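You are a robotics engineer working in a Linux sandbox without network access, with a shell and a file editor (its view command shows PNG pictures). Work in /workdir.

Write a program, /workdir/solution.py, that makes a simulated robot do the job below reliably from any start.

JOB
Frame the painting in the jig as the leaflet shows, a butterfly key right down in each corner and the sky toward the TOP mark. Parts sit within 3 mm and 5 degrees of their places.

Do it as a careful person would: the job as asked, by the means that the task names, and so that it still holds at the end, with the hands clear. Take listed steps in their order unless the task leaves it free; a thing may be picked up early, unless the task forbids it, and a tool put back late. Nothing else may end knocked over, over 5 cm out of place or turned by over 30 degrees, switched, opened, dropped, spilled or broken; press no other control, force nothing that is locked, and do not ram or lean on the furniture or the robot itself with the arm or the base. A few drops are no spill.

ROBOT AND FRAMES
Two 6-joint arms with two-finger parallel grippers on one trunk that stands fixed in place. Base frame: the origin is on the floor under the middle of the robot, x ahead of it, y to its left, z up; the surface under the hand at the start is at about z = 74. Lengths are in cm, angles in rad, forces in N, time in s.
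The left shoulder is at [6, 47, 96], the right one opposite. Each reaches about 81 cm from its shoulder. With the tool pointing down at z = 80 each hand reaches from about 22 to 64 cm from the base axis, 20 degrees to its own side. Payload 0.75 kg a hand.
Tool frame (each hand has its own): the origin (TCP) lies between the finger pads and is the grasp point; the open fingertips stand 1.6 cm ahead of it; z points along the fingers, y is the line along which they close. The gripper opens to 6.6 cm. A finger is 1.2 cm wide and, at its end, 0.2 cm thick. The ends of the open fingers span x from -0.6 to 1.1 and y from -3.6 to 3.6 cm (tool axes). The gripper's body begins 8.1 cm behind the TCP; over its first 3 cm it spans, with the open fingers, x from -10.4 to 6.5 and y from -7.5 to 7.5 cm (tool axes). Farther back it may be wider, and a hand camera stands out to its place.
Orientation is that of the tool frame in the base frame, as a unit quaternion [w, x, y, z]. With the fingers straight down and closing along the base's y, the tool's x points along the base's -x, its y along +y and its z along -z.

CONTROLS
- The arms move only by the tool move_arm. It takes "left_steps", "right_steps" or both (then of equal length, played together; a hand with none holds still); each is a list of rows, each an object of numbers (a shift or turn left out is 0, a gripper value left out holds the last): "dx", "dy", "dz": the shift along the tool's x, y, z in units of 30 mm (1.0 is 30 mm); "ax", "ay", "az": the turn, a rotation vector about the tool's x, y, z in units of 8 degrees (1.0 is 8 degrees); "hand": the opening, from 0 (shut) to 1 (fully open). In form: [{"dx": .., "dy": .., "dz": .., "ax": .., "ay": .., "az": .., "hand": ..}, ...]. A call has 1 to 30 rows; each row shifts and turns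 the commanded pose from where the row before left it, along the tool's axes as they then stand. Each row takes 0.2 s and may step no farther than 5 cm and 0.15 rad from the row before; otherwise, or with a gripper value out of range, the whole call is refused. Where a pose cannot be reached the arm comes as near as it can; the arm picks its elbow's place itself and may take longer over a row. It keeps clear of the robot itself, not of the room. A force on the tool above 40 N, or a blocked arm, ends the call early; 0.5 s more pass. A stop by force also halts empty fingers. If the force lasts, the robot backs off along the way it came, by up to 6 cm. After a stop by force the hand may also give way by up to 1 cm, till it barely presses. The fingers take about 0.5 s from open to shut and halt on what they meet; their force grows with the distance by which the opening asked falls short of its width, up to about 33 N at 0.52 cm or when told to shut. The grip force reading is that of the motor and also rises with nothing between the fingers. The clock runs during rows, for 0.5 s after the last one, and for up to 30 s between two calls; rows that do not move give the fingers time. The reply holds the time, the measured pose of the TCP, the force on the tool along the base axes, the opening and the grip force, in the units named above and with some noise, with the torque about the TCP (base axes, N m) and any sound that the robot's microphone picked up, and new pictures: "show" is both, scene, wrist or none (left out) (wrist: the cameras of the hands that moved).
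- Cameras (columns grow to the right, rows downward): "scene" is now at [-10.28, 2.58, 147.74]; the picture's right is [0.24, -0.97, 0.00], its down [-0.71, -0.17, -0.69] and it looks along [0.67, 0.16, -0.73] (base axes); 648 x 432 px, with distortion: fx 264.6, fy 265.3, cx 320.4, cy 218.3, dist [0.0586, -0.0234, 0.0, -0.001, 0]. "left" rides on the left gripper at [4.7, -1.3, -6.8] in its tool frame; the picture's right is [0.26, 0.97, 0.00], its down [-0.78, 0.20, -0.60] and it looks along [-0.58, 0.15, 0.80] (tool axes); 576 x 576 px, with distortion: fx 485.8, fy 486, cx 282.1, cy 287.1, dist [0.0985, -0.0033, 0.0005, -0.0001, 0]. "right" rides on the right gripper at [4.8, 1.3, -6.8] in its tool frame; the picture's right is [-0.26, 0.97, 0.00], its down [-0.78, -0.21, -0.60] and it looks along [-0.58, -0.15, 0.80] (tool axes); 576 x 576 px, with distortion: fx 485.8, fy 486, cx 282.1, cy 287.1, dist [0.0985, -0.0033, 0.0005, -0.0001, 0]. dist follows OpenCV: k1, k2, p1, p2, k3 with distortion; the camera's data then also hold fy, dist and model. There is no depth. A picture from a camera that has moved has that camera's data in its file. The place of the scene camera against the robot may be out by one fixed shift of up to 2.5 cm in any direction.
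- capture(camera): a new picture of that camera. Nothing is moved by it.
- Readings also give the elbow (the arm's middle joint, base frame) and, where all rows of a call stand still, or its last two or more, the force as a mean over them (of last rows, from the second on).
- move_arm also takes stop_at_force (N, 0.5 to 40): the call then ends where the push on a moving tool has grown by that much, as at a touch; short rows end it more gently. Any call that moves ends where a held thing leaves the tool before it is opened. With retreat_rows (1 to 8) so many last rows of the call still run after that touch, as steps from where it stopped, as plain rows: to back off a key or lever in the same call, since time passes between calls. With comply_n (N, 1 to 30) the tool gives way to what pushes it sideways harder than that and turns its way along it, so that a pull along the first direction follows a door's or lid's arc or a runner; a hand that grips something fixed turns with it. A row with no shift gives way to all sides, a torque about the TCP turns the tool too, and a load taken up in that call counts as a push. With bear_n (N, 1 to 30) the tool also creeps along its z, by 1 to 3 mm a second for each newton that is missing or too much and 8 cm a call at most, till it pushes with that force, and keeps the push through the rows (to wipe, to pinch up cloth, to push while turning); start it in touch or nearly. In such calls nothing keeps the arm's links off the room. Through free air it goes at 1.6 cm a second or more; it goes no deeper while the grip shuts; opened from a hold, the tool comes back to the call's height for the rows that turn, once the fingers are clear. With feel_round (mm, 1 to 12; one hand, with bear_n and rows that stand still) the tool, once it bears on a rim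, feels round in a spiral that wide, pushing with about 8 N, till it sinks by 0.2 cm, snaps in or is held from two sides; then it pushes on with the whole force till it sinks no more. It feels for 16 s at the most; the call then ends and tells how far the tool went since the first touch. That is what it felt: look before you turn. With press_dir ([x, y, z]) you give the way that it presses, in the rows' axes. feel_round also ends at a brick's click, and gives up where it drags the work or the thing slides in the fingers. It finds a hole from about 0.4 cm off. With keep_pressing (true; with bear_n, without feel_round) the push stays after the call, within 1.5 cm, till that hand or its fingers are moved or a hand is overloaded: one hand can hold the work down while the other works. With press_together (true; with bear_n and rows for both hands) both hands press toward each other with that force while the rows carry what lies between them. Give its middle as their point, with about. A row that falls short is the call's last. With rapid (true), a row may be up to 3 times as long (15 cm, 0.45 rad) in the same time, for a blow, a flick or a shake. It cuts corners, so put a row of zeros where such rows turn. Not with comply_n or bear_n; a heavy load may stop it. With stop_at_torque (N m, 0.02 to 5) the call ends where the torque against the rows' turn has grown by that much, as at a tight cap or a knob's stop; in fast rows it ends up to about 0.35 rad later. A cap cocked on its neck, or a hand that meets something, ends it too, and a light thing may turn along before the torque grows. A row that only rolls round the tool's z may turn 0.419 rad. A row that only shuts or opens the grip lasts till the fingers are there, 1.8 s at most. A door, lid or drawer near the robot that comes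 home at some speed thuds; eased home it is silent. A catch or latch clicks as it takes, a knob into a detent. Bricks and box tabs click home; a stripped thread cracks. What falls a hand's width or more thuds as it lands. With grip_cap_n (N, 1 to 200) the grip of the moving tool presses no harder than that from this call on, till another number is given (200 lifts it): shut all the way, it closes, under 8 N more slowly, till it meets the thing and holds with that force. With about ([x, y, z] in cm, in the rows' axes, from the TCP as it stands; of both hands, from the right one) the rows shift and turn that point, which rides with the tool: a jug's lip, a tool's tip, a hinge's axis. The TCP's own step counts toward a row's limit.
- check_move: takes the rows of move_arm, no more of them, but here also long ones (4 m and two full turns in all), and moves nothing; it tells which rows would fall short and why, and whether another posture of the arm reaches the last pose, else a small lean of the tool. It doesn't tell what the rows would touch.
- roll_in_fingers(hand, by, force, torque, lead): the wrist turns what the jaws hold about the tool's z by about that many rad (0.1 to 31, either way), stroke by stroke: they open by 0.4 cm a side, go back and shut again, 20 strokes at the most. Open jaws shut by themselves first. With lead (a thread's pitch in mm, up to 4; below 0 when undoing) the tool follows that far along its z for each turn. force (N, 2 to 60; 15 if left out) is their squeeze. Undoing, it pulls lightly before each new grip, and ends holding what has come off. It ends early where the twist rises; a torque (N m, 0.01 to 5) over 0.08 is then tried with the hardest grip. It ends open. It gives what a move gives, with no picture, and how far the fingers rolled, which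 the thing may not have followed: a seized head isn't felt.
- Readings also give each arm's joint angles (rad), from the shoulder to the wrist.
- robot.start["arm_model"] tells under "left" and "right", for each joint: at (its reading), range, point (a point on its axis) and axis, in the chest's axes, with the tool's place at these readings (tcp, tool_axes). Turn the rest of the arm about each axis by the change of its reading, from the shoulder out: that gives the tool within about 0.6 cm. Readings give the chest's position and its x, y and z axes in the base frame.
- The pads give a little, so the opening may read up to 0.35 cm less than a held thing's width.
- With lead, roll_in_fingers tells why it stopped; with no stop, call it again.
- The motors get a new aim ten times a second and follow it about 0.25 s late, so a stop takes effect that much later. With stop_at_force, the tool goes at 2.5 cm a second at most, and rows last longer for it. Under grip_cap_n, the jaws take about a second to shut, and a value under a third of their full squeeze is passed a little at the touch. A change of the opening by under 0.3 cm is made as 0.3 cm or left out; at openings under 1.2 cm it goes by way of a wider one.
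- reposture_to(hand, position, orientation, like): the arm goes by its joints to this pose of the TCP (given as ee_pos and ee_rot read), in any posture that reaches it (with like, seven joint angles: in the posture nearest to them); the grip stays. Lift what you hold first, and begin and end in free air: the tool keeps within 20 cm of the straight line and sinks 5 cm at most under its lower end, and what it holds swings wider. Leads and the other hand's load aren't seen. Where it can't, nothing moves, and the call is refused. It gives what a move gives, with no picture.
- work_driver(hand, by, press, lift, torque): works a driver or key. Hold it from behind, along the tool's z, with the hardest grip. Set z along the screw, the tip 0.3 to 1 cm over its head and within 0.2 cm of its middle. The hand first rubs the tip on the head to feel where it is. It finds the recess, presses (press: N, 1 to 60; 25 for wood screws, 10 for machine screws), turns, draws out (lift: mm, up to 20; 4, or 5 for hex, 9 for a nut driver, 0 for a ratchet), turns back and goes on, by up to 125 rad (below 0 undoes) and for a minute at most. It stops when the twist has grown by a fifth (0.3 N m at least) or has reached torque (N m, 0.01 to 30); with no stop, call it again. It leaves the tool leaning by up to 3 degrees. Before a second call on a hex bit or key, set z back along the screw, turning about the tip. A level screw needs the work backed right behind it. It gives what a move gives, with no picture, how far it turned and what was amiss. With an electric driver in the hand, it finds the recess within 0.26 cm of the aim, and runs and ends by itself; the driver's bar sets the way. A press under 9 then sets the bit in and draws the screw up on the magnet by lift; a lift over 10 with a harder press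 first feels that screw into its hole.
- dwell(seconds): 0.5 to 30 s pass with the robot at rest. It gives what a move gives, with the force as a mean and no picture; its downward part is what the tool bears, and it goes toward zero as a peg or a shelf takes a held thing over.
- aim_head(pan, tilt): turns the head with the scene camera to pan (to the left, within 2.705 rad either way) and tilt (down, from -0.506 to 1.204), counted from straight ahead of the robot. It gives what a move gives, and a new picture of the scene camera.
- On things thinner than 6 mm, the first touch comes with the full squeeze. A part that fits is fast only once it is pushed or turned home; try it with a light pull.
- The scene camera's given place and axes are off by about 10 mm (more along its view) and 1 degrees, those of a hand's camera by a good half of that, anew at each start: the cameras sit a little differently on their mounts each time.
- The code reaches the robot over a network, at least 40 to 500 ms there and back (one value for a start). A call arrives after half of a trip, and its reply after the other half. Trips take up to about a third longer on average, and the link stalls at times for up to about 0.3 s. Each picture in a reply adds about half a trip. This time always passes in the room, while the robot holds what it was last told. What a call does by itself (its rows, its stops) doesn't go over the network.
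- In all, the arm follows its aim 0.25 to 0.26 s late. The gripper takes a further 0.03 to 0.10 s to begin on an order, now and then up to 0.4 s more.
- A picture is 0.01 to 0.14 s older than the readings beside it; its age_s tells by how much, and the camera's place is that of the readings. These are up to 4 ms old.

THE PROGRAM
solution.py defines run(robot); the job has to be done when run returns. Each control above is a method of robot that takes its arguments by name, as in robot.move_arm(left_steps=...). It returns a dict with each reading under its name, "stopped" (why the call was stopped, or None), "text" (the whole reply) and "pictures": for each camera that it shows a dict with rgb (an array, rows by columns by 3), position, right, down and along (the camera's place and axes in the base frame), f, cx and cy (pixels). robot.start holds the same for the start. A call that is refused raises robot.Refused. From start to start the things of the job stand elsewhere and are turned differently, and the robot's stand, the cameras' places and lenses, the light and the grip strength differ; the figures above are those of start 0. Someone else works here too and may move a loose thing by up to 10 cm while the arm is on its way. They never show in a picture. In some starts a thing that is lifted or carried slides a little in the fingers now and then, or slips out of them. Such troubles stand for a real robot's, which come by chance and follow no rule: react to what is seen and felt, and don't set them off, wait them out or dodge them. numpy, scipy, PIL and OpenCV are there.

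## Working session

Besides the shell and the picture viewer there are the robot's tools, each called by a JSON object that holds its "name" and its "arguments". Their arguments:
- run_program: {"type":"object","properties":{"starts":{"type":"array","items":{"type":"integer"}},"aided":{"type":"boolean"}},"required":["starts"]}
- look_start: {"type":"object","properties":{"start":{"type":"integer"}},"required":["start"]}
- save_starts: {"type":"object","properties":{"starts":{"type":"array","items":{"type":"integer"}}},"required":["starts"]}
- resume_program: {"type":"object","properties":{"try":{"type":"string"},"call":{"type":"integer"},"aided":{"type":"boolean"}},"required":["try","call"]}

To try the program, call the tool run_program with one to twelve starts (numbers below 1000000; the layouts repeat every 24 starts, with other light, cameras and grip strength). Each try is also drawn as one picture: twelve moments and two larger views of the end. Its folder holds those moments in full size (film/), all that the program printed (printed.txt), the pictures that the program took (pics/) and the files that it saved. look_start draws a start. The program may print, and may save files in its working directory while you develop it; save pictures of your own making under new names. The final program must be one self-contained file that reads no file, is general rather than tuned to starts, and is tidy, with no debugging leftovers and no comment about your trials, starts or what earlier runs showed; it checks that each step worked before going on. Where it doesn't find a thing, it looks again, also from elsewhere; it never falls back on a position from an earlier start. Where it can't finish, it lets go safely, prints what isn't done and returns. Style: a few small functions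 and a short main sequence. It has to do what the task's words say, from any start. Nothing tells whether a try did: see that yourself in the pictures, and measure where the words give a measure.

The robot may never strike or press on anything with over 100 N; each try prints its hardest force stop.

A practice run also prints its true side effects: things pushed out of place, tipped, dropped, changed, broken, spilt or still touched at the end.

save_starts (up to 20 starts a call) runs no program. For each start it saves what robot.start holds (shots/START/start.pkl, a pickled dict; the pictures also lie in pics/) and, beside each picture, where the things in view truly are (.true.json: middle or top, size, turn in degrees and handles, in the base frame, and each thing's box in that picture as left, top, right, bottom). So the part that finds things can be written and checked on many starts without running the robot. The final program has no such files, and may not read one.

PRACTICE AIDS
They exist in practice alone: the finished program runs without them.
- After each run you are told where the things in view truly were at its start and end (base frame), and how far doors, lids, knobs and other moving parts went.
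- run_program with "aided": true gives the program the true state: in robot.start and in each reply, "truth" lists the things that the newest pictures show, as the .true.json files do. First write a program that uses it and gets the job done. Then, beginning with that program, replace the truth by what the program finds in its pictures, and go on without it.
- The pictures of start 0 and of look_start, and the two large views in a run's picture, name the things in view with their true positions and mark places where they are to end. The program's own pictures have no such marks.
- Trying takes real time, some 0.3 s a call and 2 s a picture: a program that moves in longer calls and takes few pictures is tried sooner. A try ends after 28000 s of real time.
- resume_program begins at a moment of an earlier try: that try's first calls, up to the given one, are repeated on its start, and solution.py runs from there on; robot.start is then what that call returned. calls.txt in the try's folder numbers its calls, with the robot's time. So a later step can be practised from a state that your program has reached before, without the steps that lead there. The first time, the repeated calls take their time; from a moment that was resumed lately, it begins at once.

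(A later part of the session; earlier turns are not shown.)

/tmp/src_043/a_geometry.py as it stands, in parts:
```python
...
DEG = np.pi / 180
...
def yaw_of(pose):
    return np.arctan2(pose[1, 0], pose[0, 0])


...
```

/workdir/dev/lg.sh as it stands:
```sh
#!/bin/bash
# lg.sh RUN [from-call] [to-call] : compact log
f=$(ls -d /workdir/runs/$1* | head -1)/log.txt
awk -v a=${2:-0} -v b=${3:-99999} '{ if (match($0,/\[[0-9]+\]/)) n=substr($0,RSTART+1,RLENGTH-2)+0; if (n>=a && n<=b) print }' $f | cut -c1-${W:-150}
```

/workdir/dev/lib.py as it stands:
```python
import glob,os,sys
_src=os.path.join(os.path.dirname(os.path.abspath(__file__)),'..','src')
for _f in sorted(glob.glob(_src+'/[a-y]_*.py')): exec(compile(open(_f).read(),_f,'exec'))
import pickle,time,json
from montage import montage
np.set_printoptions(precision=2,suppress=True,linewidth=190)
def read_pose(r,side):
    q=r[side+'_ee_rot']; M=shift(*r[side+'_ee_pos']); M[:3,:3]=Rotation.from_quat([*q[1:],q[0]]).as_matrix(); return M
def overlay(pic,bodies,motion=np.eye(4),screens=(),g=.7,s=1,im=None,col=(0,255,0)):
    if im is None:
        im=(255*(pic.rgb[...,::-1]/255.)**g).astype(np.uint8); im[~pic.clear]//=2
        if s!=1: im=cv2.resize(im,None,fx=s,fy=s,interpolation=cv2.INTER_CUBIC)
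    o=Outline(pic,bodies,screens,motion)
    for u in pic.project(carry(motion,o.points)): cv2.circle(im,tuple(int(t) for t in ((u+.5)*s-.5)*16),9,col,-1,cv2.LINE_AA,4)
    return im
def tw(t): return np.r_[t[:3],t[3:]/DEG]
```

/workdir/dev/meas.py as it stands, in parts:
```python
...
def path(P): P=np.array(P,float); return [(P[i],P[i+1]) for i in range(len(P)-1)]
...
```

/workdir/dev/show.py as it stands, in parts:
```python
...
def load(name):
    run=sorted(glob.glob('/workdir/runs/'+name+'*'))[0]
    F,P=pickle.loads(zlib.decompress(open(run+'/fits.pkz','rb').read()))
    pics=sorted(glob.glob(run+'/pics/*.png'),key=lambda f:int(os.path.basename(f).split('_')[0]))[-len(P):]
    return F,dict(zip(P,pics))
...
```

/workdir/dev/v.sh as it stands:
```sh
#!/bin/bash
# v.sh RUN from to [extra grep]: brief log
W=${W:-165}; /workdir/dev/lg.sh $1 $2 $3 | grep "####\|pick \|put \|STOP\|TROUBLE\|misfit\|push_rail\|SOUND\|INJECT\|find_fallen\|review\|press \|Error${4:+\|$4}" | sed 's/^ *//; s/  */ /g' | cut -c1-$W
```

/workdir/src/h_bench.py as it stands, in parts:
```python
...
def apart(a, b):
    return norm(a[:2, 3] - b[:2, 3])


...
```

View /workdir/dev/m.png

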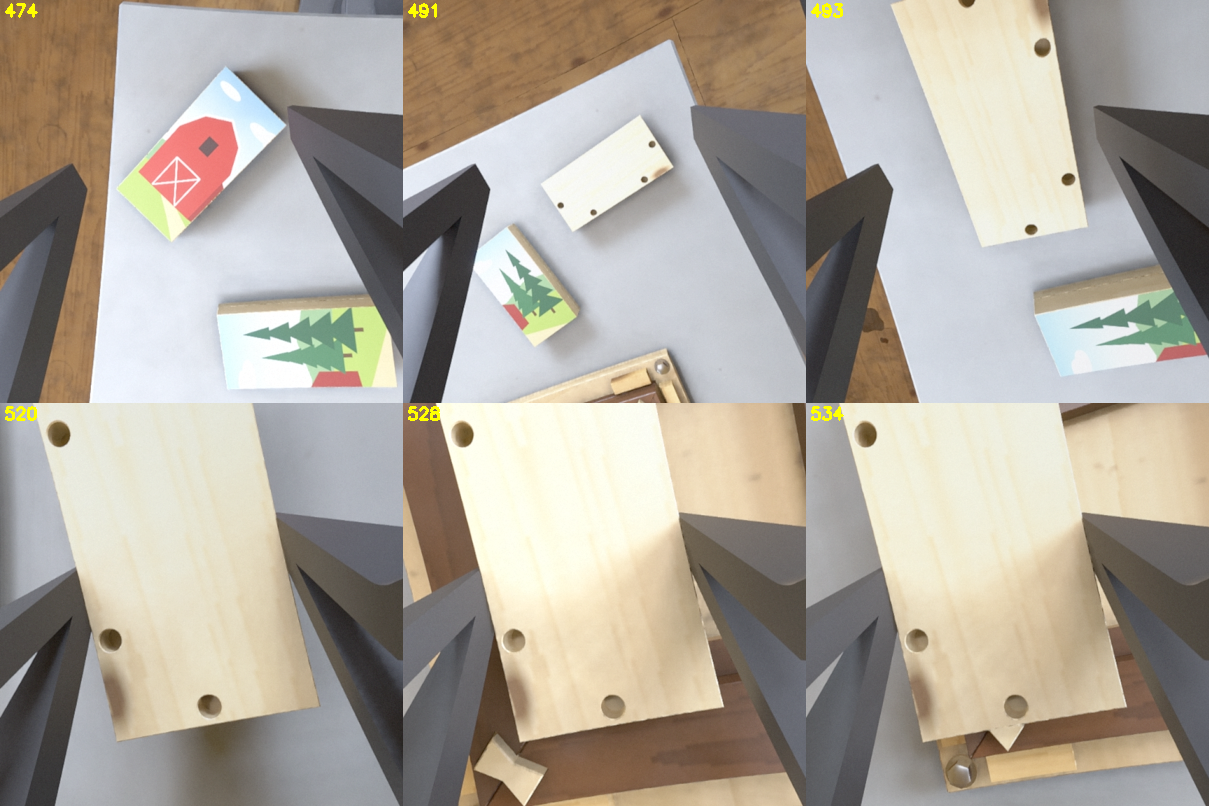

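```bash
cd /workdir && sed -n 170,330p src/i_plan.py; cat src/j_search.py
```

```text
    """Tool poses drawn back along the line of sight until they are higher by `rise`."""
    way = tools[..., :3, :3] @ SIGHT
    moved = tools.copy()
    moved[..., :3, 3] += way * rise / way[..., 2:]
    return moved


def picking_costs(arm, room, pose, grips):
    """For each grip, the worst awkwardness on the way down to a part and up again."""
    costs = np.zeros(len(grips))
    for opening in {grip.opening for grip in grips}:
        some = np.array([grip.opening == opening for grip in grips])
        tools = pose @ np.array([grip.tool for grip in grips])[some]
        lows = np.array([tools, backed_off(tools, 1), backed_off(tools, 2), shift(z=3) @ tools])
        highs = np.array([backed_off(tools, 3.2), backed_off(tools, 6.5)])
        costs[some] = np.r_[awkwardness(arm, room, lows, opening), awkwardness(arm, room, highs, OPEN)].max(0)
    return costs


def putting_costs(arm, room, pose, way, grips):
    """For each grip, the worst awkwardness on the way down to a pose."""
    costs = np.zeros(len(grips))
    stops = np.array([shift(z=3.3) @ pose @ shift(*way[0]), pose @ shift(*way[0]), pose @ shift(*way[1])])
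    for width in {grip.width for grip in grips}:
        some = np.array([grip.width == width for grip in grips])
        tools = stops[:, None] @ np.array([grip.tool for grip in grips])[some]
        costs[some] = awkwardness(arm, room, tools, width + 0.6).max(0)
    return costs


def variants(place):
    """Ways to put a part down at its place, each with what speaks against it.

    A key goes in either way round. The top rail may lie askew, with one tip near its corner, to be pushed home.
    """
    ways = [(0, place)]
    if place.kind is KEYS:
        ways.append((0, place._replace(pose=place.pose @ turn(2, np.pi))))
    if place is TOP or place is BOTTOM:
        for end, angle in itertools.product((1, -1), (12, 17, 22, 27, 32)):
            askew = shift(end * (HALF - 0.3), 0.35) @ turn(2, -end * angle * DEG) @ shift(-end * HALF)
            ways.append((1.5 + angle / 12, straight_down(place._replace(pose=place.pose @ askew))))
    return ways


def stopovers(bench, part, room, posture=np.eye(4)):
    """Free spots on the table where a part can be put down, in random order, each with what speaks against it."""
    posture = part.shape.lowered(posture, 0)
    spots = np.array([planar(x, y, TABLE, yaw * DEG) for x in np.arange(27, 66, 2.0)
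                      for y in np.arange(-36, 37, 2.0) for yaw in range(0, 360, 15)])
    outline = carry(posture, np.r_[part.shape.points[::10], part.shape.corners]) * [1, 1, 0]
    inland = CELL * cv2.distanceTransform(bench.extent.astype(np.uint8), cv2.DIST_L2, 3)
    free = np.maximum(cv2.dilate(room[1], disc(0.75 / CELL)), 99 * (inland < 4))
    spots = spots[over(free, spots, outline[::4]) > -0.1]
    spots = RANDOM.permutation(spots[over(free, spots, outline) > -0.1])[:600]
    points = spots[:, :3, 3]
    costs = 0.25 * np.maximum(12 - lookup(inland, points), 0) + 0.04 * norm(points - part.middle(), axis=1)
    return [(cost, straight_down(Place("table", part.kind, pose, None, 0, ())))
            for cost, pose in zip(costs, inv(bench.jig.pose) @ spots @ posture)]


def rightings(key):
    """Postures in which to put a key down, and what speaks against each. It tips back the last bit by itself."""
    up = key.pose[2, :3]
    axis, sense = (1, -np.sign(up[0])) if abs(up[0]) > abs(up[1]) + 0.3 else (0, 1 if up[1] > 0 else -1)
    return [(cost, turn(axis, sense * angle * DEG))
            for cost, angle in ((0, 0), (1, 15), (20, 90), (21, 105), (40, 180))]


DETOUR = 2.0  # what speaks against putting a part down on the way


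def own_costs(bench, grips):
    """What speaks against each grip of an arm. After repeated setbacks chance has a say, so that others get a turn."""
    chance = 2 * np.clip(bench.setbacks[bench.unfilled()[0].name] - 1, 0, 4)
    return np.array([grip.cost for grip in grips]) + chance * (RANDOM.random(len(grips)) + RANDOM.random())


def legs(bench, part, place, detours, skew=SQUARE):
    """Possible next legs of a part's way, straight home or by way of the table, as (cost, part, arm, grip, place)."""
    grips, room = skewed(GRIPS[part.kind.name], skew), bench.room(without=part)
    picks, puts = [], []
    for arm in bench.arms:
        own = own_costs(bench, grips)
        picks.append(own + picking_costs(arm, room, part.spun(skew), grips))
        ways = [(extra + putting_costs(arm, room, bench.goal(way), way.way, grips), way)
                for extra, way in variants(place)]
        puts.append(own + np.min([costs for costs, _ in ways], axis=0))
        for costs, way in ways * (not skew.any()):
            yield (picks[-1] + costs).min(), part, arm, grips[(picks[-1] + costs).argmin()], way
    for extra, stop in stopovers(bench, part, room)[:detours * np.isfinite(np.min(picks))]:
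        pose = bench.goal(stop)
        second = min((costs + picking_costs(arm, room, pose, grips)).min() for arm, costs in zip(bench.arms, puts))
        for arm, pick_costs in zip(bench.arms, picks):
            first = pick_costs + putting_costs(arm, room, pose, stop.way, grips)
            yield first.min() + second + extra + DETOUR, part, arm, grips[first.argmin()], stop


def righting_cost(bench, room, pose):
    """How hard it is to take a key, once it rests, by a grip that lets the hand turn it toward upright."""
    key = Part(KEYS, KEY.resting(pose, TABLE), SEEN)
    grips = sorted(grips_all_round(key), key=lambda grip: grip.tool[2, 2])
    grips = [grip for grip in grips if grip.tool[2, 2] < grips[0].tool[2, 2] + 0.05]
    return min(picking_costs(arm, room, key.pose, grips).min() for arm in bench.arms)


def righting_legs(bench, key, skew):
    """Legs that bring a key which has fallen to a free spot on the table, and nearer to upright."""
    room, grips = bench.room(without=key), skewed(grips_all_round(key), skew)
    for arm in bench.arms:
        picks = own_costs(bench, grips) + picking_costs(arm, room, key.spun(skew), grips)
        usable, picks = list(itertools.compress(grips, np.isfinite(picks))), picks[np.isfinite(picks)]
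        for leaning, posture in rightings(key) if usable else ():
            for extra, stop in stopovers(bench, key, room, posture)[:200]:
                costs = picks + putting_costs(arm, room, bench.goal(stop), stop.way, usable)
                if np.isfinite(costs.min()):
                    onward = righting_cost(bench, room, bench.goal(stop))
                    yield costs.min() + leaning + extra + onward, key, arm, usable[costs.argmin()], stop


def uprighting(part):
    return Rotation.align_vectors([[0, 0, 1]], [part.pose[:3, 2]])[0].as_rotvec()


def plan(bench, parts, place):
    """The part, arm, grip and place of the best next leg, or None. A key may be taken askew, if need be."""
    def best(options, good_enough=np.inf):
        cost, *leg = min(itertools.chain(*options), key=lambda leg: leg[0], default=[np.inf])
        return leg if cost < good_enough else None

    goal, astray = Body(place.kind.shape, bench.goal(place)), [b for b in bench.loose if not b.on_table()]
    parts = [part for part in parts if not overlaps(goal, [b for b in astray if b is not part])]
    upright = [part for part in parts if part.pose[2, 2] > (0.93 if part.kind is KEYS else 0)]
    keys = [part for part in parts if part.kind is KEYS]
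    leg = best((legs(bench, part, place, 0) for part in upright), 7)
    for skew in np.outer([0, 12, -12, 24, -24, 35, -35, 45] if keys else [0], [0, 0, DEG]):
        leg = (leg or best(legs(bench, part, place, 250, skew) for part in upright)
               or best(righting_legs(bench, key, skew) for key in keys))
    return leg or best(legs(bench, key, place, 250, uprighting(key)) for key in keys if 0.5 < key.pose[2, 2] < 0.99)


def set_aside(bench, arm):
    """A free spot on the table nearby where an arm can put down what it holds: flat, or else leaning a little."""
    part, = in_hand(arm)
    room, grip = bench.room(), Grip(inv(arm.grip), arm.gap, OPEN, 0)
    plumb = np.cross(grip.tool[:3, 2], (0, 0, -1))
    leanings = [(50 * share, screw(np.r_[0, 0, 0, share * plumb])) for share in (0, 0.3, 0.6, 1)]
    choices = [(leaning + extra + putting_costs(arm, room, bench.goal(stop), stop.way, [grip])[0], stop)
               for leaning, posture in leanings + rightings(part)[1:] * (part.kind is KEYS)
               for extra, stop in stopovers(bench, part, room, posture)]
    return min(choices, key=lambda choice: choice[0])[1]
# ---------------------------------------------------------------- searching

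KINDS = (BARNS, SPRUCES, RAILS, KEYS)
LIKELY = {BARNS.name: 0.45, SPRUCES.name: 0.42, RAILS.name: 0.55, KEYS.name: 0.45}  # least score of a hint
TURNS = {RAILS.name: (np.eye(4), shift(y=3.8) @ turn(2, np.pi)), KEYS.name: turn(2, np.arange(6) * 30 * DEG)}
LYING = [turn(2, yaw * DEG) @ turn(axis, np.pi / 2) for axis in (0, 1) for yaw in range(0, 360, 15)]
RISEN = [shift(z=rise) for rise in (0, 0.5, 1)]
LEANING = [shift(z=1) @ turn(axis, sense * angle * DEG) for sense in (1, -1)
           for axis, angle in ((0, 14), (0, 28), (0, 42), (1, 14), (1, 28))]
ANYHOW = [*LYING, *turn(2, np.arange(12) * 15 * DEG),
          *(screw(np.r_[0, 0, 0, spin]) for spin in Rotation.random(300, random_state=1).as_rotvec())]


def round_about(point, reach):
    return point[0] - reach, point[0] + reach, point[1] - reach, point[1] + reach


def quartered(count):
    """The jig given some quarter turns about the middle of its plate."""
    return shift(0.9) @ turn(2, count * np.pi / 2) @ shift(-0.9)


def find_jig(picture, area, extent):
    """The jig's pose as a picture shows it, or None."""
    guess = spot(picture, JIGS, area, extent, floor=TABLE + PLATE, most=1)[0][1]
    tries = []
    for pose in (guess @ quartered(count) for count in range(4)):
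        modes = np.r_[wobble(pose, [0.8, 0.8, 0], [0, 0, 3 * DEG]), wobble(picture.pose, 1.0, 1.2 * DEG)]
        fit = align([(picture, [Body(JIG, pose)], [])], modes)
        tries.append((fit.score + 0.04 * pose[0, 0], fit, pose))
    _, fit, pose = max(tries, key=lambda t: t[0])
    return fit.motion @ pose if matches(fit, 0.3) else None


def head_picture(bench):
    for arm in bench.arms:
        route(bench, arm, park_pose(arm))
    picture = Picture(bench.robot.aim_head(pan=0.0, tilt=0.85)["pictures"]["scene"])
    picture.pose = bench.head_fix @ picture.pose
    return picture


def survey(bench, picture):
    """Note from the head's picture where parts seem to lie and what else stands about."""
    bench.loose = [part for part in bench.loose if part.doubt <= SEEN]
    bench.extent = area = table_extent(picture)
    for kind in KINDS:
        if kind is KEYS:
            bench.obstacles = obstacle_heights(picture, bench.extent, bench.bodies())
            area = area & (bench.obstacles < TABLE + 0.5)
        for _ in range(bench.missing(kind) + 2 * (kind is KEYS and bench.missing(kind) > 0)):
            score, pose = spot(picture, kind, WORKTOP, area, bench.bodies(), most=1)[0]
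            if score > LIKELY[kind.name]:
                bench.loose.append(Part(kind, pose, GLIMPSED))


def meet_jig(bench, arm):
    """Let an arm learn from two or more views of the jig where it stands toward it."""
    views, last = 0, None
    for _ in range(6):
        last = vantage(bench, bench.jig.pose[:3, 3], 36 - 8 * (views > 0), [arm], last)[1]
        travel(bench, arm, last, OPEN)
        picture = arm.look()
        picture.blank(fingers(arm.tool(), arm.gap))
        if not views:
            seen = find_jig(picture, round_about(bench.jig.pose[:2, 3], 12), bench.extent | True)
            if seen is None:
                continue
            count = round(wrap(yaw_of(seen) - yaw_of(bench.jig.pose)) / (np.pi / 2))
            bench.jig = Body(JIG, bench.jig.pose @ quartered(count))
            arm.learn(picture, align_from(picture, bench.jig, seen))
        check_hand(bench, arm, picture)
        views += picture.anchored
        if views == 2:
            return
    raise DeadEnd(f"the {arm.side} hand does not make out the jig")


def align_from(picture, body, seen):
    """The fit of a body that is known to show at about some other pose."""
    fit = align([(picture, [Body(body.shape, seen)], [])], wobble(seen, 0.2, 0.5 * DEG))
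    return fit._replace(motion=fit.motion @ seen @ inv(body.pose), weight=fit.weight / 100)


def get_bearings(bench):
    """Measure the hands' cameras, find the jig and the parts with the head, and let both arms meet the jig."""
    for arm in bench.arms:
        arm.regain()
        arm.find_mount()
    for _ in range(3):
        picture = head_picture(bench)
        seen = find_jig(picture, WORKTOP, table_extent(picture))
        if seen is not None:
            break
    else:
        raise DeadEnd("the jig is not to be seen")
    bench.jig = Body(JIG, flattened(seen, TABLE + PLATE))
    bench.head_fix = bench.jig.pose @ inv(seen)
    picture.pose = bench.head_fix @ picture.pose
    survey(bench, picture)
    for arm in bench.arms:
        meet_jig(bench, arm)


def key_guesses(picture, middle, ways, most, spreads=()):
    """Those of some ways for a key to lie near a point that fit a picture's edges best, each at its best spot.

    For each of the spreads, the best ways so far are varied by angles of that size.
    """
    steps = np.array(list(itertools.product(range(-20, 21, 2), repeat=2)))

    def rated(way):
        pose = shift(*middle) @ way @ shift(*-KEY.middle)
        outline = Outline(picture, [Body(KEY, pose)], [], np.eye(4))
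        merits = picture.edge_sum(picture.project(outline.points) + steps[:, None], outline.bins, 2)
        there = picture.on_plane(picture.project(middle) + steps[merits.argmax()], middle[2])[0]
        return merits.max() / (len(outline.points) + 10), way, shift(*there - middle) @ pose

    def best(ways, count):
        return sorted(map(rated, ways), key=lambda rating: -rating[0])[:count]

    found = best(ways, 3 * most)
    for spread in spreads:
        spins = [screw(np.r_[0, 0, 0, spin]) for spin in RANDOM.normal(size=(20, 3)) * spread * DEG]
        found = [best([way, *spins @ way], 1)[0] for _, way, _ in found]
    return [pose for *_, pose in best([way for _, way, _ in found], most)]


def rail_guesses(picture, near, most):
    """Those level poses of a rail near a point, on the plate or on other rails, that fit a picture's edges best."""
    across = np.arange(-10, 10.1, 0.5)
    steps = np.array(list(itertools.product(across, across, (0.3, RAIL_TOP))))

    def rated(yaw):
        pose = planar(*near[:2], TABLE + PLATE, yaw) @ shift(*-RAIL.middle[:2])
        outline = Outline(picture, [Body(RAIL, pose)], [], np.eye(4))
        few = slice(None, None, 1 + len(outline.points) // 80)
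        merits = picture.edge_sum(picture.project(outline.points[few] + steps[:, None]), outline.bins[few], 8)
        return merits.max() / (len(outline.bins[few]) + 10), shift(*steps[merits.argmax()]) @ pose

    return [pose for _, pose in sorted(map(rated, np.arange(0, 360, 5) * DEG), key=lambda rating: -rating[0])[:most]]


def first_guesses(picture, part):
    """Poses on the table from which to match a part that has been spotted by its colour."""
    guesses = [part.pose @ start for start in TURNS.get(part.kind.name, [np.eye(4)])]
    if part.kind is KEYS:
        guesses += [KEY.lowered(pose, TABLE) for pose in key_guesses(picture, part.middle(), LYING, 3)]
    return guesses


def look_at(bench, point, distance, unlike=None):
    arm, q = vantage(bench, point, distance, bench.arms, unlike)
    travel(bench, arm, q, OPEN)
    return arm, observe(bench, arm)


def note_parts(bench, arm, picture, area):
    """Note afresh all parts that lie on the table in full view."""
    def in_view(part):
        return in_sight(picture, part, 12) > 0.8

    bench.loose = [part for part in bench.loose if not in_view(part)
                   or part.doubt <= SEEN and (not part.on_table() or check_part(bench, arm, picture, part))]
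    for kind in KINDS:
        known = bench.known()
        for score, pose in spot(picture, kind, area, bench.extent, known, most=4):
            part = Part(kind, pose, 1.0)
            if score > 0.8 * LIKELY[kind.name] and in_view(part) and not overlaps(part, known, 0.4):
                hints = [b for b in bench.loose if b.doubt > SEEN and (overlaps(part, [b]) or overlaps(b, [part]))]
                bench.loose = [b for b in bench.loose if b not in hints]
                found = check_part(bench, arm, picture, part, first_guesses(picture, part))
                bench.loose += [part] if found else hints
                known += [part] * found


def inspect(bench, point, distance):
    """Look for parts round a spot on the table, if a hand can."""
    try:
        arm, picture = look_at(bench, (*point[:2], TABLE), distance)
    except Trouble:
        return
    note_parts(bench, arm, picture, round_about(point, 0.7 * distance))


def odd_spots(bench, picture, odd, near, most=9):
    """Points, just over whatever lies there, where a picture has most oddities."""
    odd = cv2.GaussianBlur(odd.astype(np.float32), (0, 0), 14)
    floors = raised(np.full_like(bench.obstacles, TABLE), bench.known())
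    points = np.dstack([GRID, floors + 0.7])[bench.extent & (bench.obstacles < TABLE + 0.5)]
    points = points[(np.abs(picture.project(points) - picture.size / 2) < picture.size / 2 - 20).all(1)]
    u, v = picture.project(points).round().astype(int).T
    merits = odd[v, u] / (1 + norm(points - near, axis=1) / 8)
    for _ in range(most * (len(points) > 0)):
        yield points[merits.argmax()]
        merits[norm(points - points[merits.argmax()], axis=1) < 1.8] = -1


def fallen_guesses(bench, picture, lost):
    """Sets of poses from which to match a part that has fallen: at an empty place, or anyhow and on anything."""
    kind, near = lost.kind, lost.middle()
    for place in bench.unfilled():
        if place.kind is kind and set(bench.fitted) >= {rail.name for rail in place.rails}:
            if apart(bench.goal(place), lost.pose) < 6:
                yield 0.4, [bench.goal(place) @ way for way in RISEN + LEANING * (kind is KEYS)]
    mask, rest = unexplained(bench, picture), copy.copy(picture)
    rest.maps = {1: picture.edge_map(1) * mask}
    if kind is KEYS:
        odd = rest.edge_map(1).max(0) ** 2 + 0.3 * (pale_on_rails(bench, picture) & mask)
        for middle in odd_spots(bench, picture, odd, near):
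            yield 0.8, key_guesses(rest, middle, ANYHOW, 4, (9, 4))
    elif kind is RAILS:
        for guess in rail_guesses(rest, near, 5):
            yield 0.6, [guess]
    else:
        alike = [body for body in bench.known() if body.shape is PANEL]
        for _, pose in spot(picture, kind, round_about(near, 14), bench.extent, alike, TABLE + PLATE, 2):
            yield 1.0, [shift(z=rise) @ pose for rise in (0, 0.8, 1.8)]


def find_fallen(bench, lost):
    """Look from several sides for a part that has fallen, so that it is in nobody's way unseen. Tells if it shows."""
    before, last = bench.known(), None
    for distance in (20, 26, 22, 30) if lost.kind is KEYS else (28, 34, 28):
        arm, picture = look_at(bench, (*lost.middle()[:2], TABLE + PLATE), distance, last)
        note_parts(bench, arm, picture, round_about(lost.middle(), 0.7 * distance))
        for doubt, guesses in fallen_guesses(bench, picture, lost):
            part = Part(lost.kind, guesses[0], doubt)
            if bench.missing(lost.kind) > 0 and check_part(bench, arm, picture, part, guesses, flat=False):
                bench.loose.append(part)
                if not part.on_table():
                    return True
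        new = [part for part in bench.known() if part.shape is lost.shape and not any(part is b for b in before)]
        if bench.missing(lost.kind) <= 0 or any(p.pose[2, 2] < 0.9 or apart(p.pose, lost.pose) < 5 for p in new):
            return True
        last = arm.q
    return False


def follow_hints(bench, kind):
    for hint in [part for part in bench.loose if part.kind is kind and part.doubt > SEEN]:
        if hint in bench.loose and bench.missing(kind) > 0:
            bench.loose.remove(hint)
            inspect(bench, hint.middle(), 20 if kind is KEYS else 27)


def searches(bench, kind):
    """Look ever harder for a kind of part, pausing after each step: by the hints at hand, with the head, everywhere.

    A new find calls for a new survey, since the head may have taken it for an obstacle.
    """
    sweep = sorted(itertools.product((35, 51, 67), range(-36, 37, 18)), key=lambda p: norm(p - bench.lost_at[:2]))
    surveyed = None
    while sweep:
        follow_hints(bench, kind)
        yield [part for part in bench.loose if part.kind is kind and part.doubt <= SEEN]
        if surveyed is None or bench.missing(kind) < surveyed:
            surveyed = bench.missing(kind)
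            survey(bench, head_picture(bench))
        else:
            inspect(bench, sweep.pop(0), 30)
    yield [part for part in bench.loose if part.kind is kind and part.doubt <= SEEN]


def next_leg(bench, place):
    """The next leg toward filling a place. What lies in the jig or askew goes first."""
    for parts in searches(bench, place.kind):
        if leg := plan(bench, [part for part in parts if not part.on_table()], place) or plan(bench, parts, place):
            return leg
    raise DeadEnd(f"no {place.kind.name} is to be had")
```

```bash
cd /workdir && W=170 dev/v.sh 043_start178 0 2000 "DeadEnd\|=on " | sed -n '/fill barn panel/,$p' | head -50
```

```text
[466] #### fill barn panel t=961 real=1227
[468] pick right barn panel (36.79 -43.10 74.00 y-83.9 t0.0) tilt -18 x 0.3 w 5.8 h 1.3
[476] =on r 0.0 off [-0.02 0.11 -0.02] [-0. -0. -0.1] F[-3. -1. 1.]
[478] put barn panel (45.40 -8.60 76.00 y-0.7 t0.0)
[492] =on r 0.0 off [0.22 0.05 0.81] [ 0. -0.4 0.3] F[-3. -4. 10.]
[530] TROUBLE the barn panel sits so that the hand has no room to put it down
[530] #### fill barn panel t=1075 real=1429
[531] put table (45.00 6.00 75.62 y15.0 t15.8)
[540] =on r 0.0 off [-0.1 0.09 -0.16] [-0.1 -0.1 -0.1] F[-3. -6. 3.]
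[542] review []
[542] pick right barn panel (45.16 6.16 74.00 y14.9 t0.0) tilt -30 x -1.0 w 5.8 h 1.3
[553] =on r 0.0 off [-0.02 -0.03 -0.03] [-0.1 0.2 -0.1] F[-3. -6. 2.]
[555] put barn panel (45.37 -8.57 76.00 y-0.8 t0.0)
[578] TROUBLE the barn panel sits so that the hand has no room to put it down
[578] #### fill barn panel t=1155 real=1531
[579] put table (43.00 6.00 75.54 y15.0 t14.9)
[588] =on r 0.0 off [-0. 0.07 -0.15] [-0.1 0. -0.2] F[-3. -5. 1.]
[590] review []
[590] pick right barn panel (43.24 6.14 74.00 y14.8 t0.0) tilt -24 x -2.6 w 5.8 h 1.3
[596] =on r 0.0 off [-0.05 0.11 -0.08] [-0. -0.2 0.3] F[-3. -7. 2.]
[598] put barn panel (45.31 -8.74 76.00 y-2.2 t0.0)
[629] TROUBLE the barn panel sits so that the hand has no room to put it down
[629] #### fill barn panel t=1240 real=1631
[630] put table (47.00 8.00 75.56 y15.0 t15.1)
[638] =on r 0.0 off [ 0.06 0.1 -0.08] [-0.3 -0.1 -0.1] F[-2. -6. 3.]
[640] review []
[640] pick right barn panel (47.32 8.16 74.00 y14.9 t0.0) tilt -35 x -2.4 w 5.8 h 1.4
[647] =on r 0.0 off [-0.05 -0.08 0.01] [-0.2 0.4 0.2] F[-3. -7. 3.]
[649] put barn panel (45.42 -8.65 76.00 y-1.1 t0.0)
[662] =on r 0.0 off [0.38 0.12 1.02] [-0.2 4.4 -0.5] F[-4. -2. 17.]
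[679] TROUBLE the barn panel sits so that the hand has no room to put it down
[679] #### fill barn panel t=1323 real=1726
[680] put table (45.00 -32.00 75.58 y105.0 t15.2)
[691] =on r 0.0 off [-0. -0.05 -0.22] [0.2 0. 0.2] F[-4. -1. 4.]
[693] review []
[693] pick right barn panel (44.92 -31.79 74.00 y105.2 t0.0) tilt -18 x 0.3 w 5.8 h 1.3
[699] =on r 0.0 off [-0.02 -0.13 0.01] [-0.1 -0. -0.2] F[-0. 0. 2.]
[701] put barn panel (45.42 -8.72 76.00 y-1.4 t0.0)
[724] =on r 0.0 off [ 0.27 -0.05 0.65] [ 0.2 5.6 -0.1] F[-0. -3. 11.]
[744] TROUBLE the barn panel sits so that the hand has no room to put it down
[744] #### fill barn panel t=1441 real=1856
[745] put table (43.00 6.00 75.59 y15.0 t15.5)
[753] =on r 0.0 off [ 0.13 -0.03 -0.07] [ 0. -0.3 -0.4] F[-3. -7. 3.]
[755] review []
[755] pick right barn panel (43.39 6.05 74.00 y14.6 t0.0) tilt -30 x 0.5 w 5.8 h 1.3
[761] =on r 0.0 off [-0.03 0.04 -0.18] [ 0.3 -0.1 0.1] F[-3. -8. 2.]
[763] put barn panel (45.40 -8.72 76.00 y-1.3 t0.0)
[780] =on r 0.0 off [ 0.08 -0.09 0.31] [-0.3 4.8 -0.3] F[0. 0. 4.]
[795] =on r 0.0 off [ 0.09 -0.03 0.32] [-0.2 -0.2 -0. ] F[-1. -1. 4.]
[811] =on r 0.0 off [0.17 0.03 0.31] [ 0.3 -0.2 0.1] F[-0. 1. 3.]
```

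```bash
cd /workdir && W=150 dev/lg.sh 043_start178 466 530 | sed 's/^ *//; s/  */ /g' | cut -c1-130 | head -70; grep "capture" runs/043_start178/calls.txt | awk '$1>=460 && $1<=530 {printf "%s ", $1}'
```

```text
[466] =align JRRRRKKK pic466 s0.50 n1694 d[-0.02 -0.01 -0.01] r[-0. 0. -0.1]
[466] =align J pic466 s0.80 n462 d[-0.01 0. 0. ] r[-0.1 0. -0. ]
[466] =align R pic466 s0.85 n200 d[ 0.02 -0.33 -0.05] r[ 0. 0.1 -0.3]
[466] =align R pic466 s0.48 n333 d[0.26 0.29 0.04] r[-0. -0.1 1.6]
[466] =align R pic466 s0.68 n319 d[ 0.14 -0.03 -0.16] r[ 0.1 0. -1.1]
[466] =align R pic466 s0.80 n145 d[-0.27 -0.05 -0.03] r[ 0. 0.1 -0.2]
[466] =align R pic466 s0.74 n255 d[-0.01 -0.29 0. ] r[ 0. 0. -0.1]
[466] =align R pic466 s0.44 n329 d[0.17 0.45 0. ] r[0. 0. 0.5]
[466] =align R pic466 s0.55 n426 d[0.02 0.04 0. ] r[ 0. 0. -0.7]
[466] =align R pic466 s0.73 n197 d[-0.24 -0.02 0. ] r[0. 0. 0.1]
[466] =align K pic466 s0.51 n145 d[0.09 0.29 0. ] r[0. 0. 1.]
[466] =align K pic466 s0.51 n157 d[ 0.07 0.17 -0.05] r[-3.7 0.4 0.4]
[466] =misfit [0.07 0. ] off (-0.02 0.03 0.00 y1.1 t0.0) []
[466] #### fill barn panel t=961 real=1227
[466] inspect [ 36.8 -42.8 75. ]
[467] =route r q[-0.02 0.27 1.76 0.28 1.55 0.63] miss [ 3. -1. 1. 1. 3. 9.]
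[468] =align JRRRRKKKK pic468 s0.00 n0 d[0. 0. 0.] r[0. 0. 0.]
[468] =spot barn panel 0.64@37,-43,-90 0.21@36,-34,90 0.19@32,-42,-150 0.18@42,-51,135
[468] =align P pic468 s0.87 n233 d[-0.31 -0.21 -0.13] r[ 0. -0. 6.1]
[468] =is_new_part True s0.87 n233 clear -0.13
[468] =check_part True (36.79 -43.10 74.00 y-83.9 t0.0)
[468] =spot spruce panel 0.20@36,-36,90 0.15@41,-31,180 0.12@31,-34,30 0.10@41,-36,135
[468] =spot rail 0.37@37,-37,70 0.35@39,-39,130 0.33@36,-46,-40 0.29@45,-39,-40
[468] =spot key 0.41@22,-43,0 0.41@22,-45,0 0.38@22,-47,0 0.38@39,-31,0
[468] =align K pic468 s0.22 n100 d[-0.86 -0.68 0.04] r[-0. 0.1 -2. ]
[468] =align K pic468 s0.21 n97 d[-0.88 -0.85 0.04] r[ -0. 0.1 -22.5]
[468] =align K pic468 s0.18 n115 d[-0.08 -1.29 0.01] r[-0.1 0. 10.4]
[468] =align K pic468 s0.19 n120 d[-0.3 -0.26 0.01] r[-0. 0. 0.9]
[468] =align K pic468 s0.13 n117 d[-0.05 -1.05 0. ] r[-0.1 0. -8.5]
[468] =align K pic468 s0.21 n102 d[-0.86 -0.69 0.04] r[-0. 0.1 26.8]
[468] =align K pic468 s0.16 n100 d[-0.08 -0.12 0.01] r[-0. 0. 1.3]
[468] =align K pic468 s0.17 n95 d[ 0.14 0.06 -0.01] r[ 0. -0. -0.1]
[468] =align K pic468 s0.25 n96 d[-0.73 -0. 0.03] r[0. 0.1 7.8]
[468] =align K pic468 s0.18 n103 d[-0.07 0.35 -0. ] r[ 0. -0. 0.2]
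[468] =check_part False (21.90 -42.70 74.00 y0.0 t0.0)
[468] =align K pic468 s0.21 n98 d[-0.84 1.54 0.03] r[0.1 0.1 6.7]
[468] =align K pic468 s0.19 n115 d[-0.04 1.45 -0. ] r[ 0.1 -0. -30. ]
[468] =align K pic468 s0.18 n96 d[-0.34 -0.26 0.02] r[-0. 0. 22.6]
[468] =align K pic468 s0.20 n100 d[-0.27 -0.05 0.01] r[-0. 0. 3.8]
[468] =align K pic468 s0.15 n116 d[-0. -0.23 -0.01] r[-0. -0. 4.9]
[468] =align K pic468 s0.16 n101 d[-0.08 -0.31 -0.01] r[-0. -0. 8.9]
[468] =align K pic468 s0.17 n98 d[-0.06 0.09 0.02] r[ 0. 0. -4.5]
[468] =align K pic468 s0.17 n105 d[ 0.01 -0.06 -0. ] r[ 0. -0. 13.9]
[468] =align K pic468 s0.21 n87 d[-0.09 -0.18 0.01] r[ 0. 0. -7.2]
[468] =align K pic468 s0.18 n99 d[ 0.5 0.16 -0.01] r[ 0. -0. -5.3]
[468] =check_part False (21.90 -45.10 74.00 y0.0 t0.0)
[468] =align K pic468 s0.22 n87 d[-0.48 1.07 0.02] r[ 0.1 0.1 -26.8]
[468] =align K pic468 s0.20 n96 d[-2.77 -0.51 -0. ] r[ 0. 0.2 20.1]
[468] =align K pic468 s0.26 n120 d[-0.19 0.29 0. ] r[0. 0. 4.1]
[468] =align K pic468 s0.21 n117 d[ 0.31 -0.11 -0. ] r[-0. -0. 10.9]
[468] =align K pic468 s0.18 n115 d[-0.59 -0.72 -0.02] r[-0.1 0. 5.3]
[468] =align K pic468 s0.29 n82 d[-0.48 1.23 0.03] r[ 0.1 0.1 -9.8]
[468] =align K pic468 s0.25 n109 d[-0.13 0.07 0. ] r[0. 0. 3.9]
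[468] =align K pic468 s0.27 n105 d[ 0.05 0.15 -0. ] r[0. 0. 4.3]
[468] =align K pic468 s0.32 n85 d[-0.05 -0.2 0. ] r[-0. -0.1 4.8]
[468] =align K pic468 s0.33 n89 d[-0.05 0.12 0. ] r[-0. -0.1 4.9]
[468] =check_part False (38.90 -30.70 74.00 y0.0 t0.0)
[468] =inspect b[ 36.8 -43.1] s?[ 32.8 -30.4]
[468] pick right barn panel (36.79 -43.10 74.00 y-83.9 t0.0) tilt -18 x 0.3 w 5.8 h 1.3
[469] =route r q[ 0.35 0.18 2.23 -0.48 0.82 -0.97] miss [ 8. 1. -4. 7. 10. 2.]
[470] =align JRRRRKKKK pic470 s0.00 n0 d[0. 0. 0.] r[0. 0. 0.]
[470] =align P pic470 s0.82 n220 d[-0.2 -0.11 -0.12] r[0.1 0.1 0.1]
[470] =check_part True (36.68 -43.20 74.00 y-83.7 t0.0)
[472] =to r 3.2 off [ 0.24 -0.2 -0.25] [-0.2 -0.1 0. ] F[-2. -0. 2.]
[473] =align JRRRRKKKK pic473 s0.00 n0 d[0. 0. 0.] r[0. 0. 0.]
[473] =align P pic473 s0.81 n245 d[-0.01 -0.01 -0.08] r[-0.2 0.1 0.1]
[473] =check_part True (36.74 -43.19 74.00 y-83.6 t0.0)
[475] =to r 1.3 off [-0.11 -0.01 0.03] [-0. -0.1 0.2] F[-4. -1. 2.]
[475] on r 1.3 off [-0.11 -0.01 0.03] [-0. -0.1 0.2] F[-4. -1. 2.]
[476] =on r 0.0 off [-0.02 0.11 -0.02] [-0. -0. -0.1] F[-3. -1. 1.]
466 468 470 473 479 481 483 485 488 491 495 497 499 501 504 507 510 513 516 519 524 527 530 
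```

```bash
cd /workdir && python3 dev/show.py 043_start178 466 481 485 491 495 504 o=JRP s=0.8
```

```text
(no output)
```

View /workdir/dev/m.png

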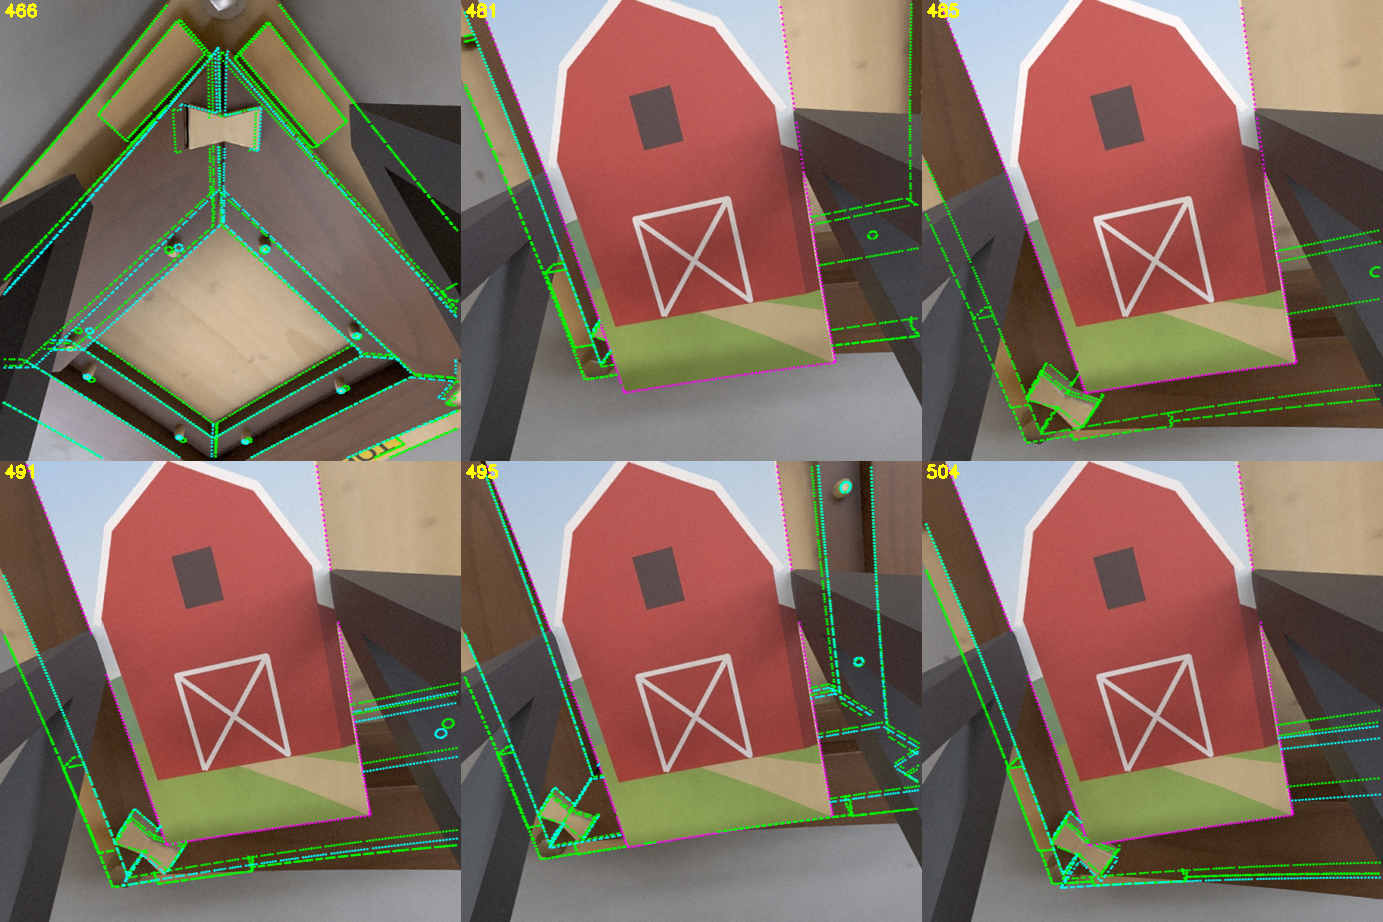

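```bash
cd /workdir && cat > dev/railtrack.py <<'E'
"""railtrack.py RUN [from] [to]: believed poses of the fitted rails (off their places, in the jig frame) over the calls"""
import sys; sys.path.insert(0,'/workdir/dev')
from show import *
F,files=load(sys.argv[1]); a,b=(int(v) for v in (sys.argv[2:]+['0','9999'][len(sys.argv)-2:])[:2]); last=None
for f in F:
    names=''.join(n for n,_ in f[3])
    if names.startswith('JR') and a<=f[0]<=b:
        jig=f[3][0][1]; row=[]
        for place in FRAME:
            for n,p in f[3][1:]:
                if n=='R' and apart(p,jig@place.pose)<2:
                    d=inv(jig@place.pose)@p; row.append('%s[%5.2f %5.2f %4.1f]'%(place.name[0],d[0,3],d[1,3],yaw_of(d)/DEG))
        s=' '.join(row)
        if s!=last: print(f[0],names.count('K'),'s%.2f n%4d'%(f[6][1],f[6][2]),s)
        last=s
E
python3 dev/railtrack.py 043_start178 330 530; W=150 dev/v.sh 043_start178 330 470
```

```text
336 2 s0.00 n   0 t[ 0.01 -0.12  0.5] b[ 0.18 -0.02  0.0] l[-0.06  0.01  0.0] r[-0.02 -0.16 -0.7]
340 2 s0.62 n 833 t[ 0.01 -0.08  0.0] b[-0.01 -0.03  0.0] l[-0.06  0.01  0.0] r[ 0.00 -0.07 -0.2]
343 2 s0.61 n 754 t[ 0.03 -0.11 -0.2] b[-0.01 -0.05  0.1] l[-0.06  0.01  0.0] r[ 0.01 -0.07 -0.2]
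346 2 s0.63 n 710 t[ 0.03 -0.11 -0.2] b[ 0.03 -0.10  0.1] l[-0.06  0.01  0.0] r[ 0.00 -0.07 -0.2]
348 2 s0.60 n 681 t[ 0.03 -0.11 -0.2] b[ 0.04 -0.10  0.1] l[-0.06  0.01  0.0] r[ 0.04 -0.07 -0.1]
352 2 s0.60 n 716 t[ 0.03 -0.11 -0.2] b[ 0.04 -0.11  0.2] l[-0.06  0.01  0.0] r[ 0.02 -0.08 -0.1]
361 2 s0.57 n1621 t[ 0.03 -0.11 -0.2] b[-0.02  0.02  0.0] l[-0.06  0.01  0.0] r[ 0.02 -0.08 -0.1]
363 3 s0.61 n 527 t[ 0.02 -0.11 -0.4] b[-0.04 -0.06  0.3] l[-0.11 -0.05  0.0] r[ 0.00 -0.05 -0.0]
365 3 s0.55 n 242 t[ 0.02 -0.11 -0.4] b[-0.04 -0.06  0.3] l[-0.11 -0.05  0.0] r[-0.12 -0.01 -0.1]
392 3 s0.84 n 177 t[ 0.02 -0.11 -0.4] b[-0.04 -0.06  0.3] l[-0.11 -0.05  0.0] r[-0.12 -0.03 -0.0]
410 3 s0.70 n 869 t[ 0.02 -0.11 -0.4] b[ 0.09 -0.08 -0.2] l[-0.09  0.03 -0.1] r[-0.02 -0.07  0.2]
413 3 s0.75 n 779 t[ 0.02 -0.11 -0.4] b[ 0.10 -0.08 -0.2] l[-0.09 -0.01 -0.1] r[ 0.00 -0.12  0.0]
416 3 s0.75 n 766 t[ 0.02 -0.11 -0.4] b[ 0.10 -0.07 -0.0] l[-0.08 -0.03 -0.0] r[ 0.00 -0.12  0.0]
419 3 s0.74 n 796 t[ 0.02 -0.11 -0.4] b[ 0.11 -0.07 -0.2] l[-0.09 -0.01 -0.1] r[ 0.01 -0.15  0.0]
422 3 s0.68 n 747 t[ 0.02 -0.11 -0.4] b[ 0.09 -0.07 -0.0] l[-0.08 -0.03 -0.0] r[ 0.01 -0.15  0.0]
425 3 s0.72 n 818 t[ 0.02 -0.11 -0.4] b[ 0.09 -0.08 -0.0] l[-0.08 -0.01  0.1] r[ 0.01 -0.15  0.0]
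427 3 s0.59 n 730 t[ 0.02 -0.11 -0.4] b[ 0.10 -0.07 -0.1] l[-0.08 -0.00  0.1] r[ 0.01 -0.15 -0.1]
431 3 s0.56 n1146 t[ 0.02 -0.11 -0.4] b[ 0.15 -0.07 -0.0] l[-0.04  0.04  0.1] r[ 0.01 -0.15 -0.1]
440 3 s0.41 n1696 t[ 0.02 -0.11 -0.4] b[ 0.10 -0.03 -0.2] l[-0.04  0.04  0.1] r[ 0.03 -0.09  0.2]
442 3 s0.45 n1013 t[ 0.10  0.04 -1.0] b[ 0.10 -0.03 -0.2] l[-0.04  0.04  0.1] r[ 0.07 -0.04  0.1]
444 3 s0.42 n1803 t[ 0.10  0.04 -1.0] b[ 0.13 -0.00  0.3] l[-0.04  0.04  0.1] r[ 0.07 -0.04  0.1]
446 3 s0.47 n1364 t[ 0.09  0.12 -1.4] b[ 0.38  0.12  0.9] l[-0.05 -0.09  0.2] r[-0.02  0.04 -0.1]
448 3 s0.56 n 795 t[ 0.07  0.14 -1.4] b[ 0.38  0.12  0.9] l[-0.05 -0.09  0.2] r[-0.09 -0.01 -0.2]
466 3 s0.50 n1694 t[ 0.07  0.14 -1.4] b[ 0.41 -0.00  0.8] l[-0.05 -0.00  0.8] r[-0.09 -0.01 -0.2]
468 4 s0.00 n   0 t[-0.22  0.14 -1.5] b[-0.04  0.16  1.3] l[-0.07 -0.04  0.0] r[-0.33 -0.03 -0.1]
483 4 s0.42 n 421 t[-0.22  0.14 -1.5] b[-0.04  0.16  1.3] l[-0.08 -0.00 -0.2] r[-0.33 -0.03 -0.1]
485 4 s0.35 n 484 t[-0.22  0.14 -1.5] b[-0.04  0.16  1.3] l[-0.08  0.01 -0.3] r[-0.33 -0.03 -0.1]
491 4 s0.40 n 475 t[-0.22  0.14 -1.5] b[-0.04  0.16  1.3] l[-0.08  0.02 -0.3] r[-0.33 -0.03 -0.1]
495 4 s0.46 n 419 t[-0.22  0.14 -1.5] b[-0.04  0.16  1.3] l[-0.07  0.01 -0.3] r[-0.33 -0.03 -0.1]
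497 4 s0.33 n  34 t[-0.22  0.14 -1.5] b[-0.12  0.04  1.1] l[-0.11 -0.02 -0.2] r[-0.31 -0.02 -0.4]
501 4 s0.56 n 311 t[-0.22  0.14 -1.5] b[-0.12  0.04  1.1] l[-0.18 -0.01 -0.2] r[-0.31 -0.02 -0.4]
504 4 s0.45 n 512 t[-0.22  0.14 -1.5] b[-0.12  0.04  1.1] l[-0.08 -0.01 -0.2] r[-0.31 -0.02 -0.4]
507 4 s0.41 n 452 t[-0.22  0.14 -1.5] b[-0.12  0.04  1.1] l[-0.11 -0.00 -0.2] r[-0.31 -0.02 -0.4]
510 4 s0.42 n 493 t[-0.22  0.14 -1.5] b[-0.12  0.04  1.1] l[-0.11 -0.01 -0.2] r[-0.31 -0.02 -0.4]
513 4 s0.45 n 347 t[-0.22  0.14 -1.5] b[-0.12  0.04  1.1] l[-0.13 -0.01 -0.2] r[-0.31 -0.02 -0.4]
516 4 s0.56 n 253 t[-0.22  0.14 -1.5] b[-0.12  0.04  1.1] l[-0.11  0.00 -0.2] r[-0.31 -0.02 -0.4]
519 4 s0.61 n 308 t[-0.22  0.14 -1.5] b[-0.12  0.04  1.1] l[-0.16  0.01 -0.2] r[-0.31 -0.02 -0.4]
524 4 s0.64 n 383 t[-0.22  0.14 -1.5] b[-0.12  0.04  1.1] l[-0.22  0.01 -0.2] r[-0.31 -0.02 -0.4]
527 4 s0.59 n 434 t[-0.14  0.03 -1.4] b[-0.12  0.04  1.1] l[-0.25 -0.04 -0.4] r[-0.31 -0.02 -0.4]
530 4 s0.61 n 507 t[-0.08  0.11 -0.9] b[-0.12  0.04  1.1] l[-0.05 -0.01 -0.2] r[-0.31 -0.02 -0.4]
[335] put bottom right key (37.76 -19.28 75.80 y-46.0 t0.0)
[350] press 18 [ 37.74 -19.2 77.6 ]
[361] =misfit [0.06 0. ] off (0.03 -0.05 0.00 y0.0 t0.0) []
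[361] #### fill bottom left key t=739 real=942
[361] pick right key (63.08 -23.87 74.00 y29.8 t0.0) tilt -30 x -0.2 w 1.1 h 1.1
[376] put table (55.00 -32.00 74.00 y75.0 t0.0)
[387] pick right key (55.10 -31.89 74.00 y74.8 t0.0) tilt -10 x -0.0 w 2.2 h 0.8
[403] put bottom left key (37.95 -3.98 75.80 y-135.5 t0.0)
[429] press 18 [37.93 -4.12 77.6 ]
[444] #### fill bottom left key t=916 real=1162
[444] find_fallen key [37.96 -4.1 76.77]
[446] =find_fallen ['(37.73 -4.05 76.85 y-135.9 t4.0) mid [37.67 -4.04 77.65]'] | truth []
[446] =misfit [0.39 1.13] off (0.08 -0.25 1.05 y-0.8 t4.0) []
[446] press 18 [37.96 -4.17 77.6 ]
[466] =misfit [0.07 0. ] off (-0.02 0.03 0.00 y1.1 t0.0) []
[466] #### fill barn panel t=961 real=1227
[468] pick right barn panel (36.79 -43.10 74.00 y-83.9 t0.0) tilt -18 x 0.3 w 5.8 h 1.3
```

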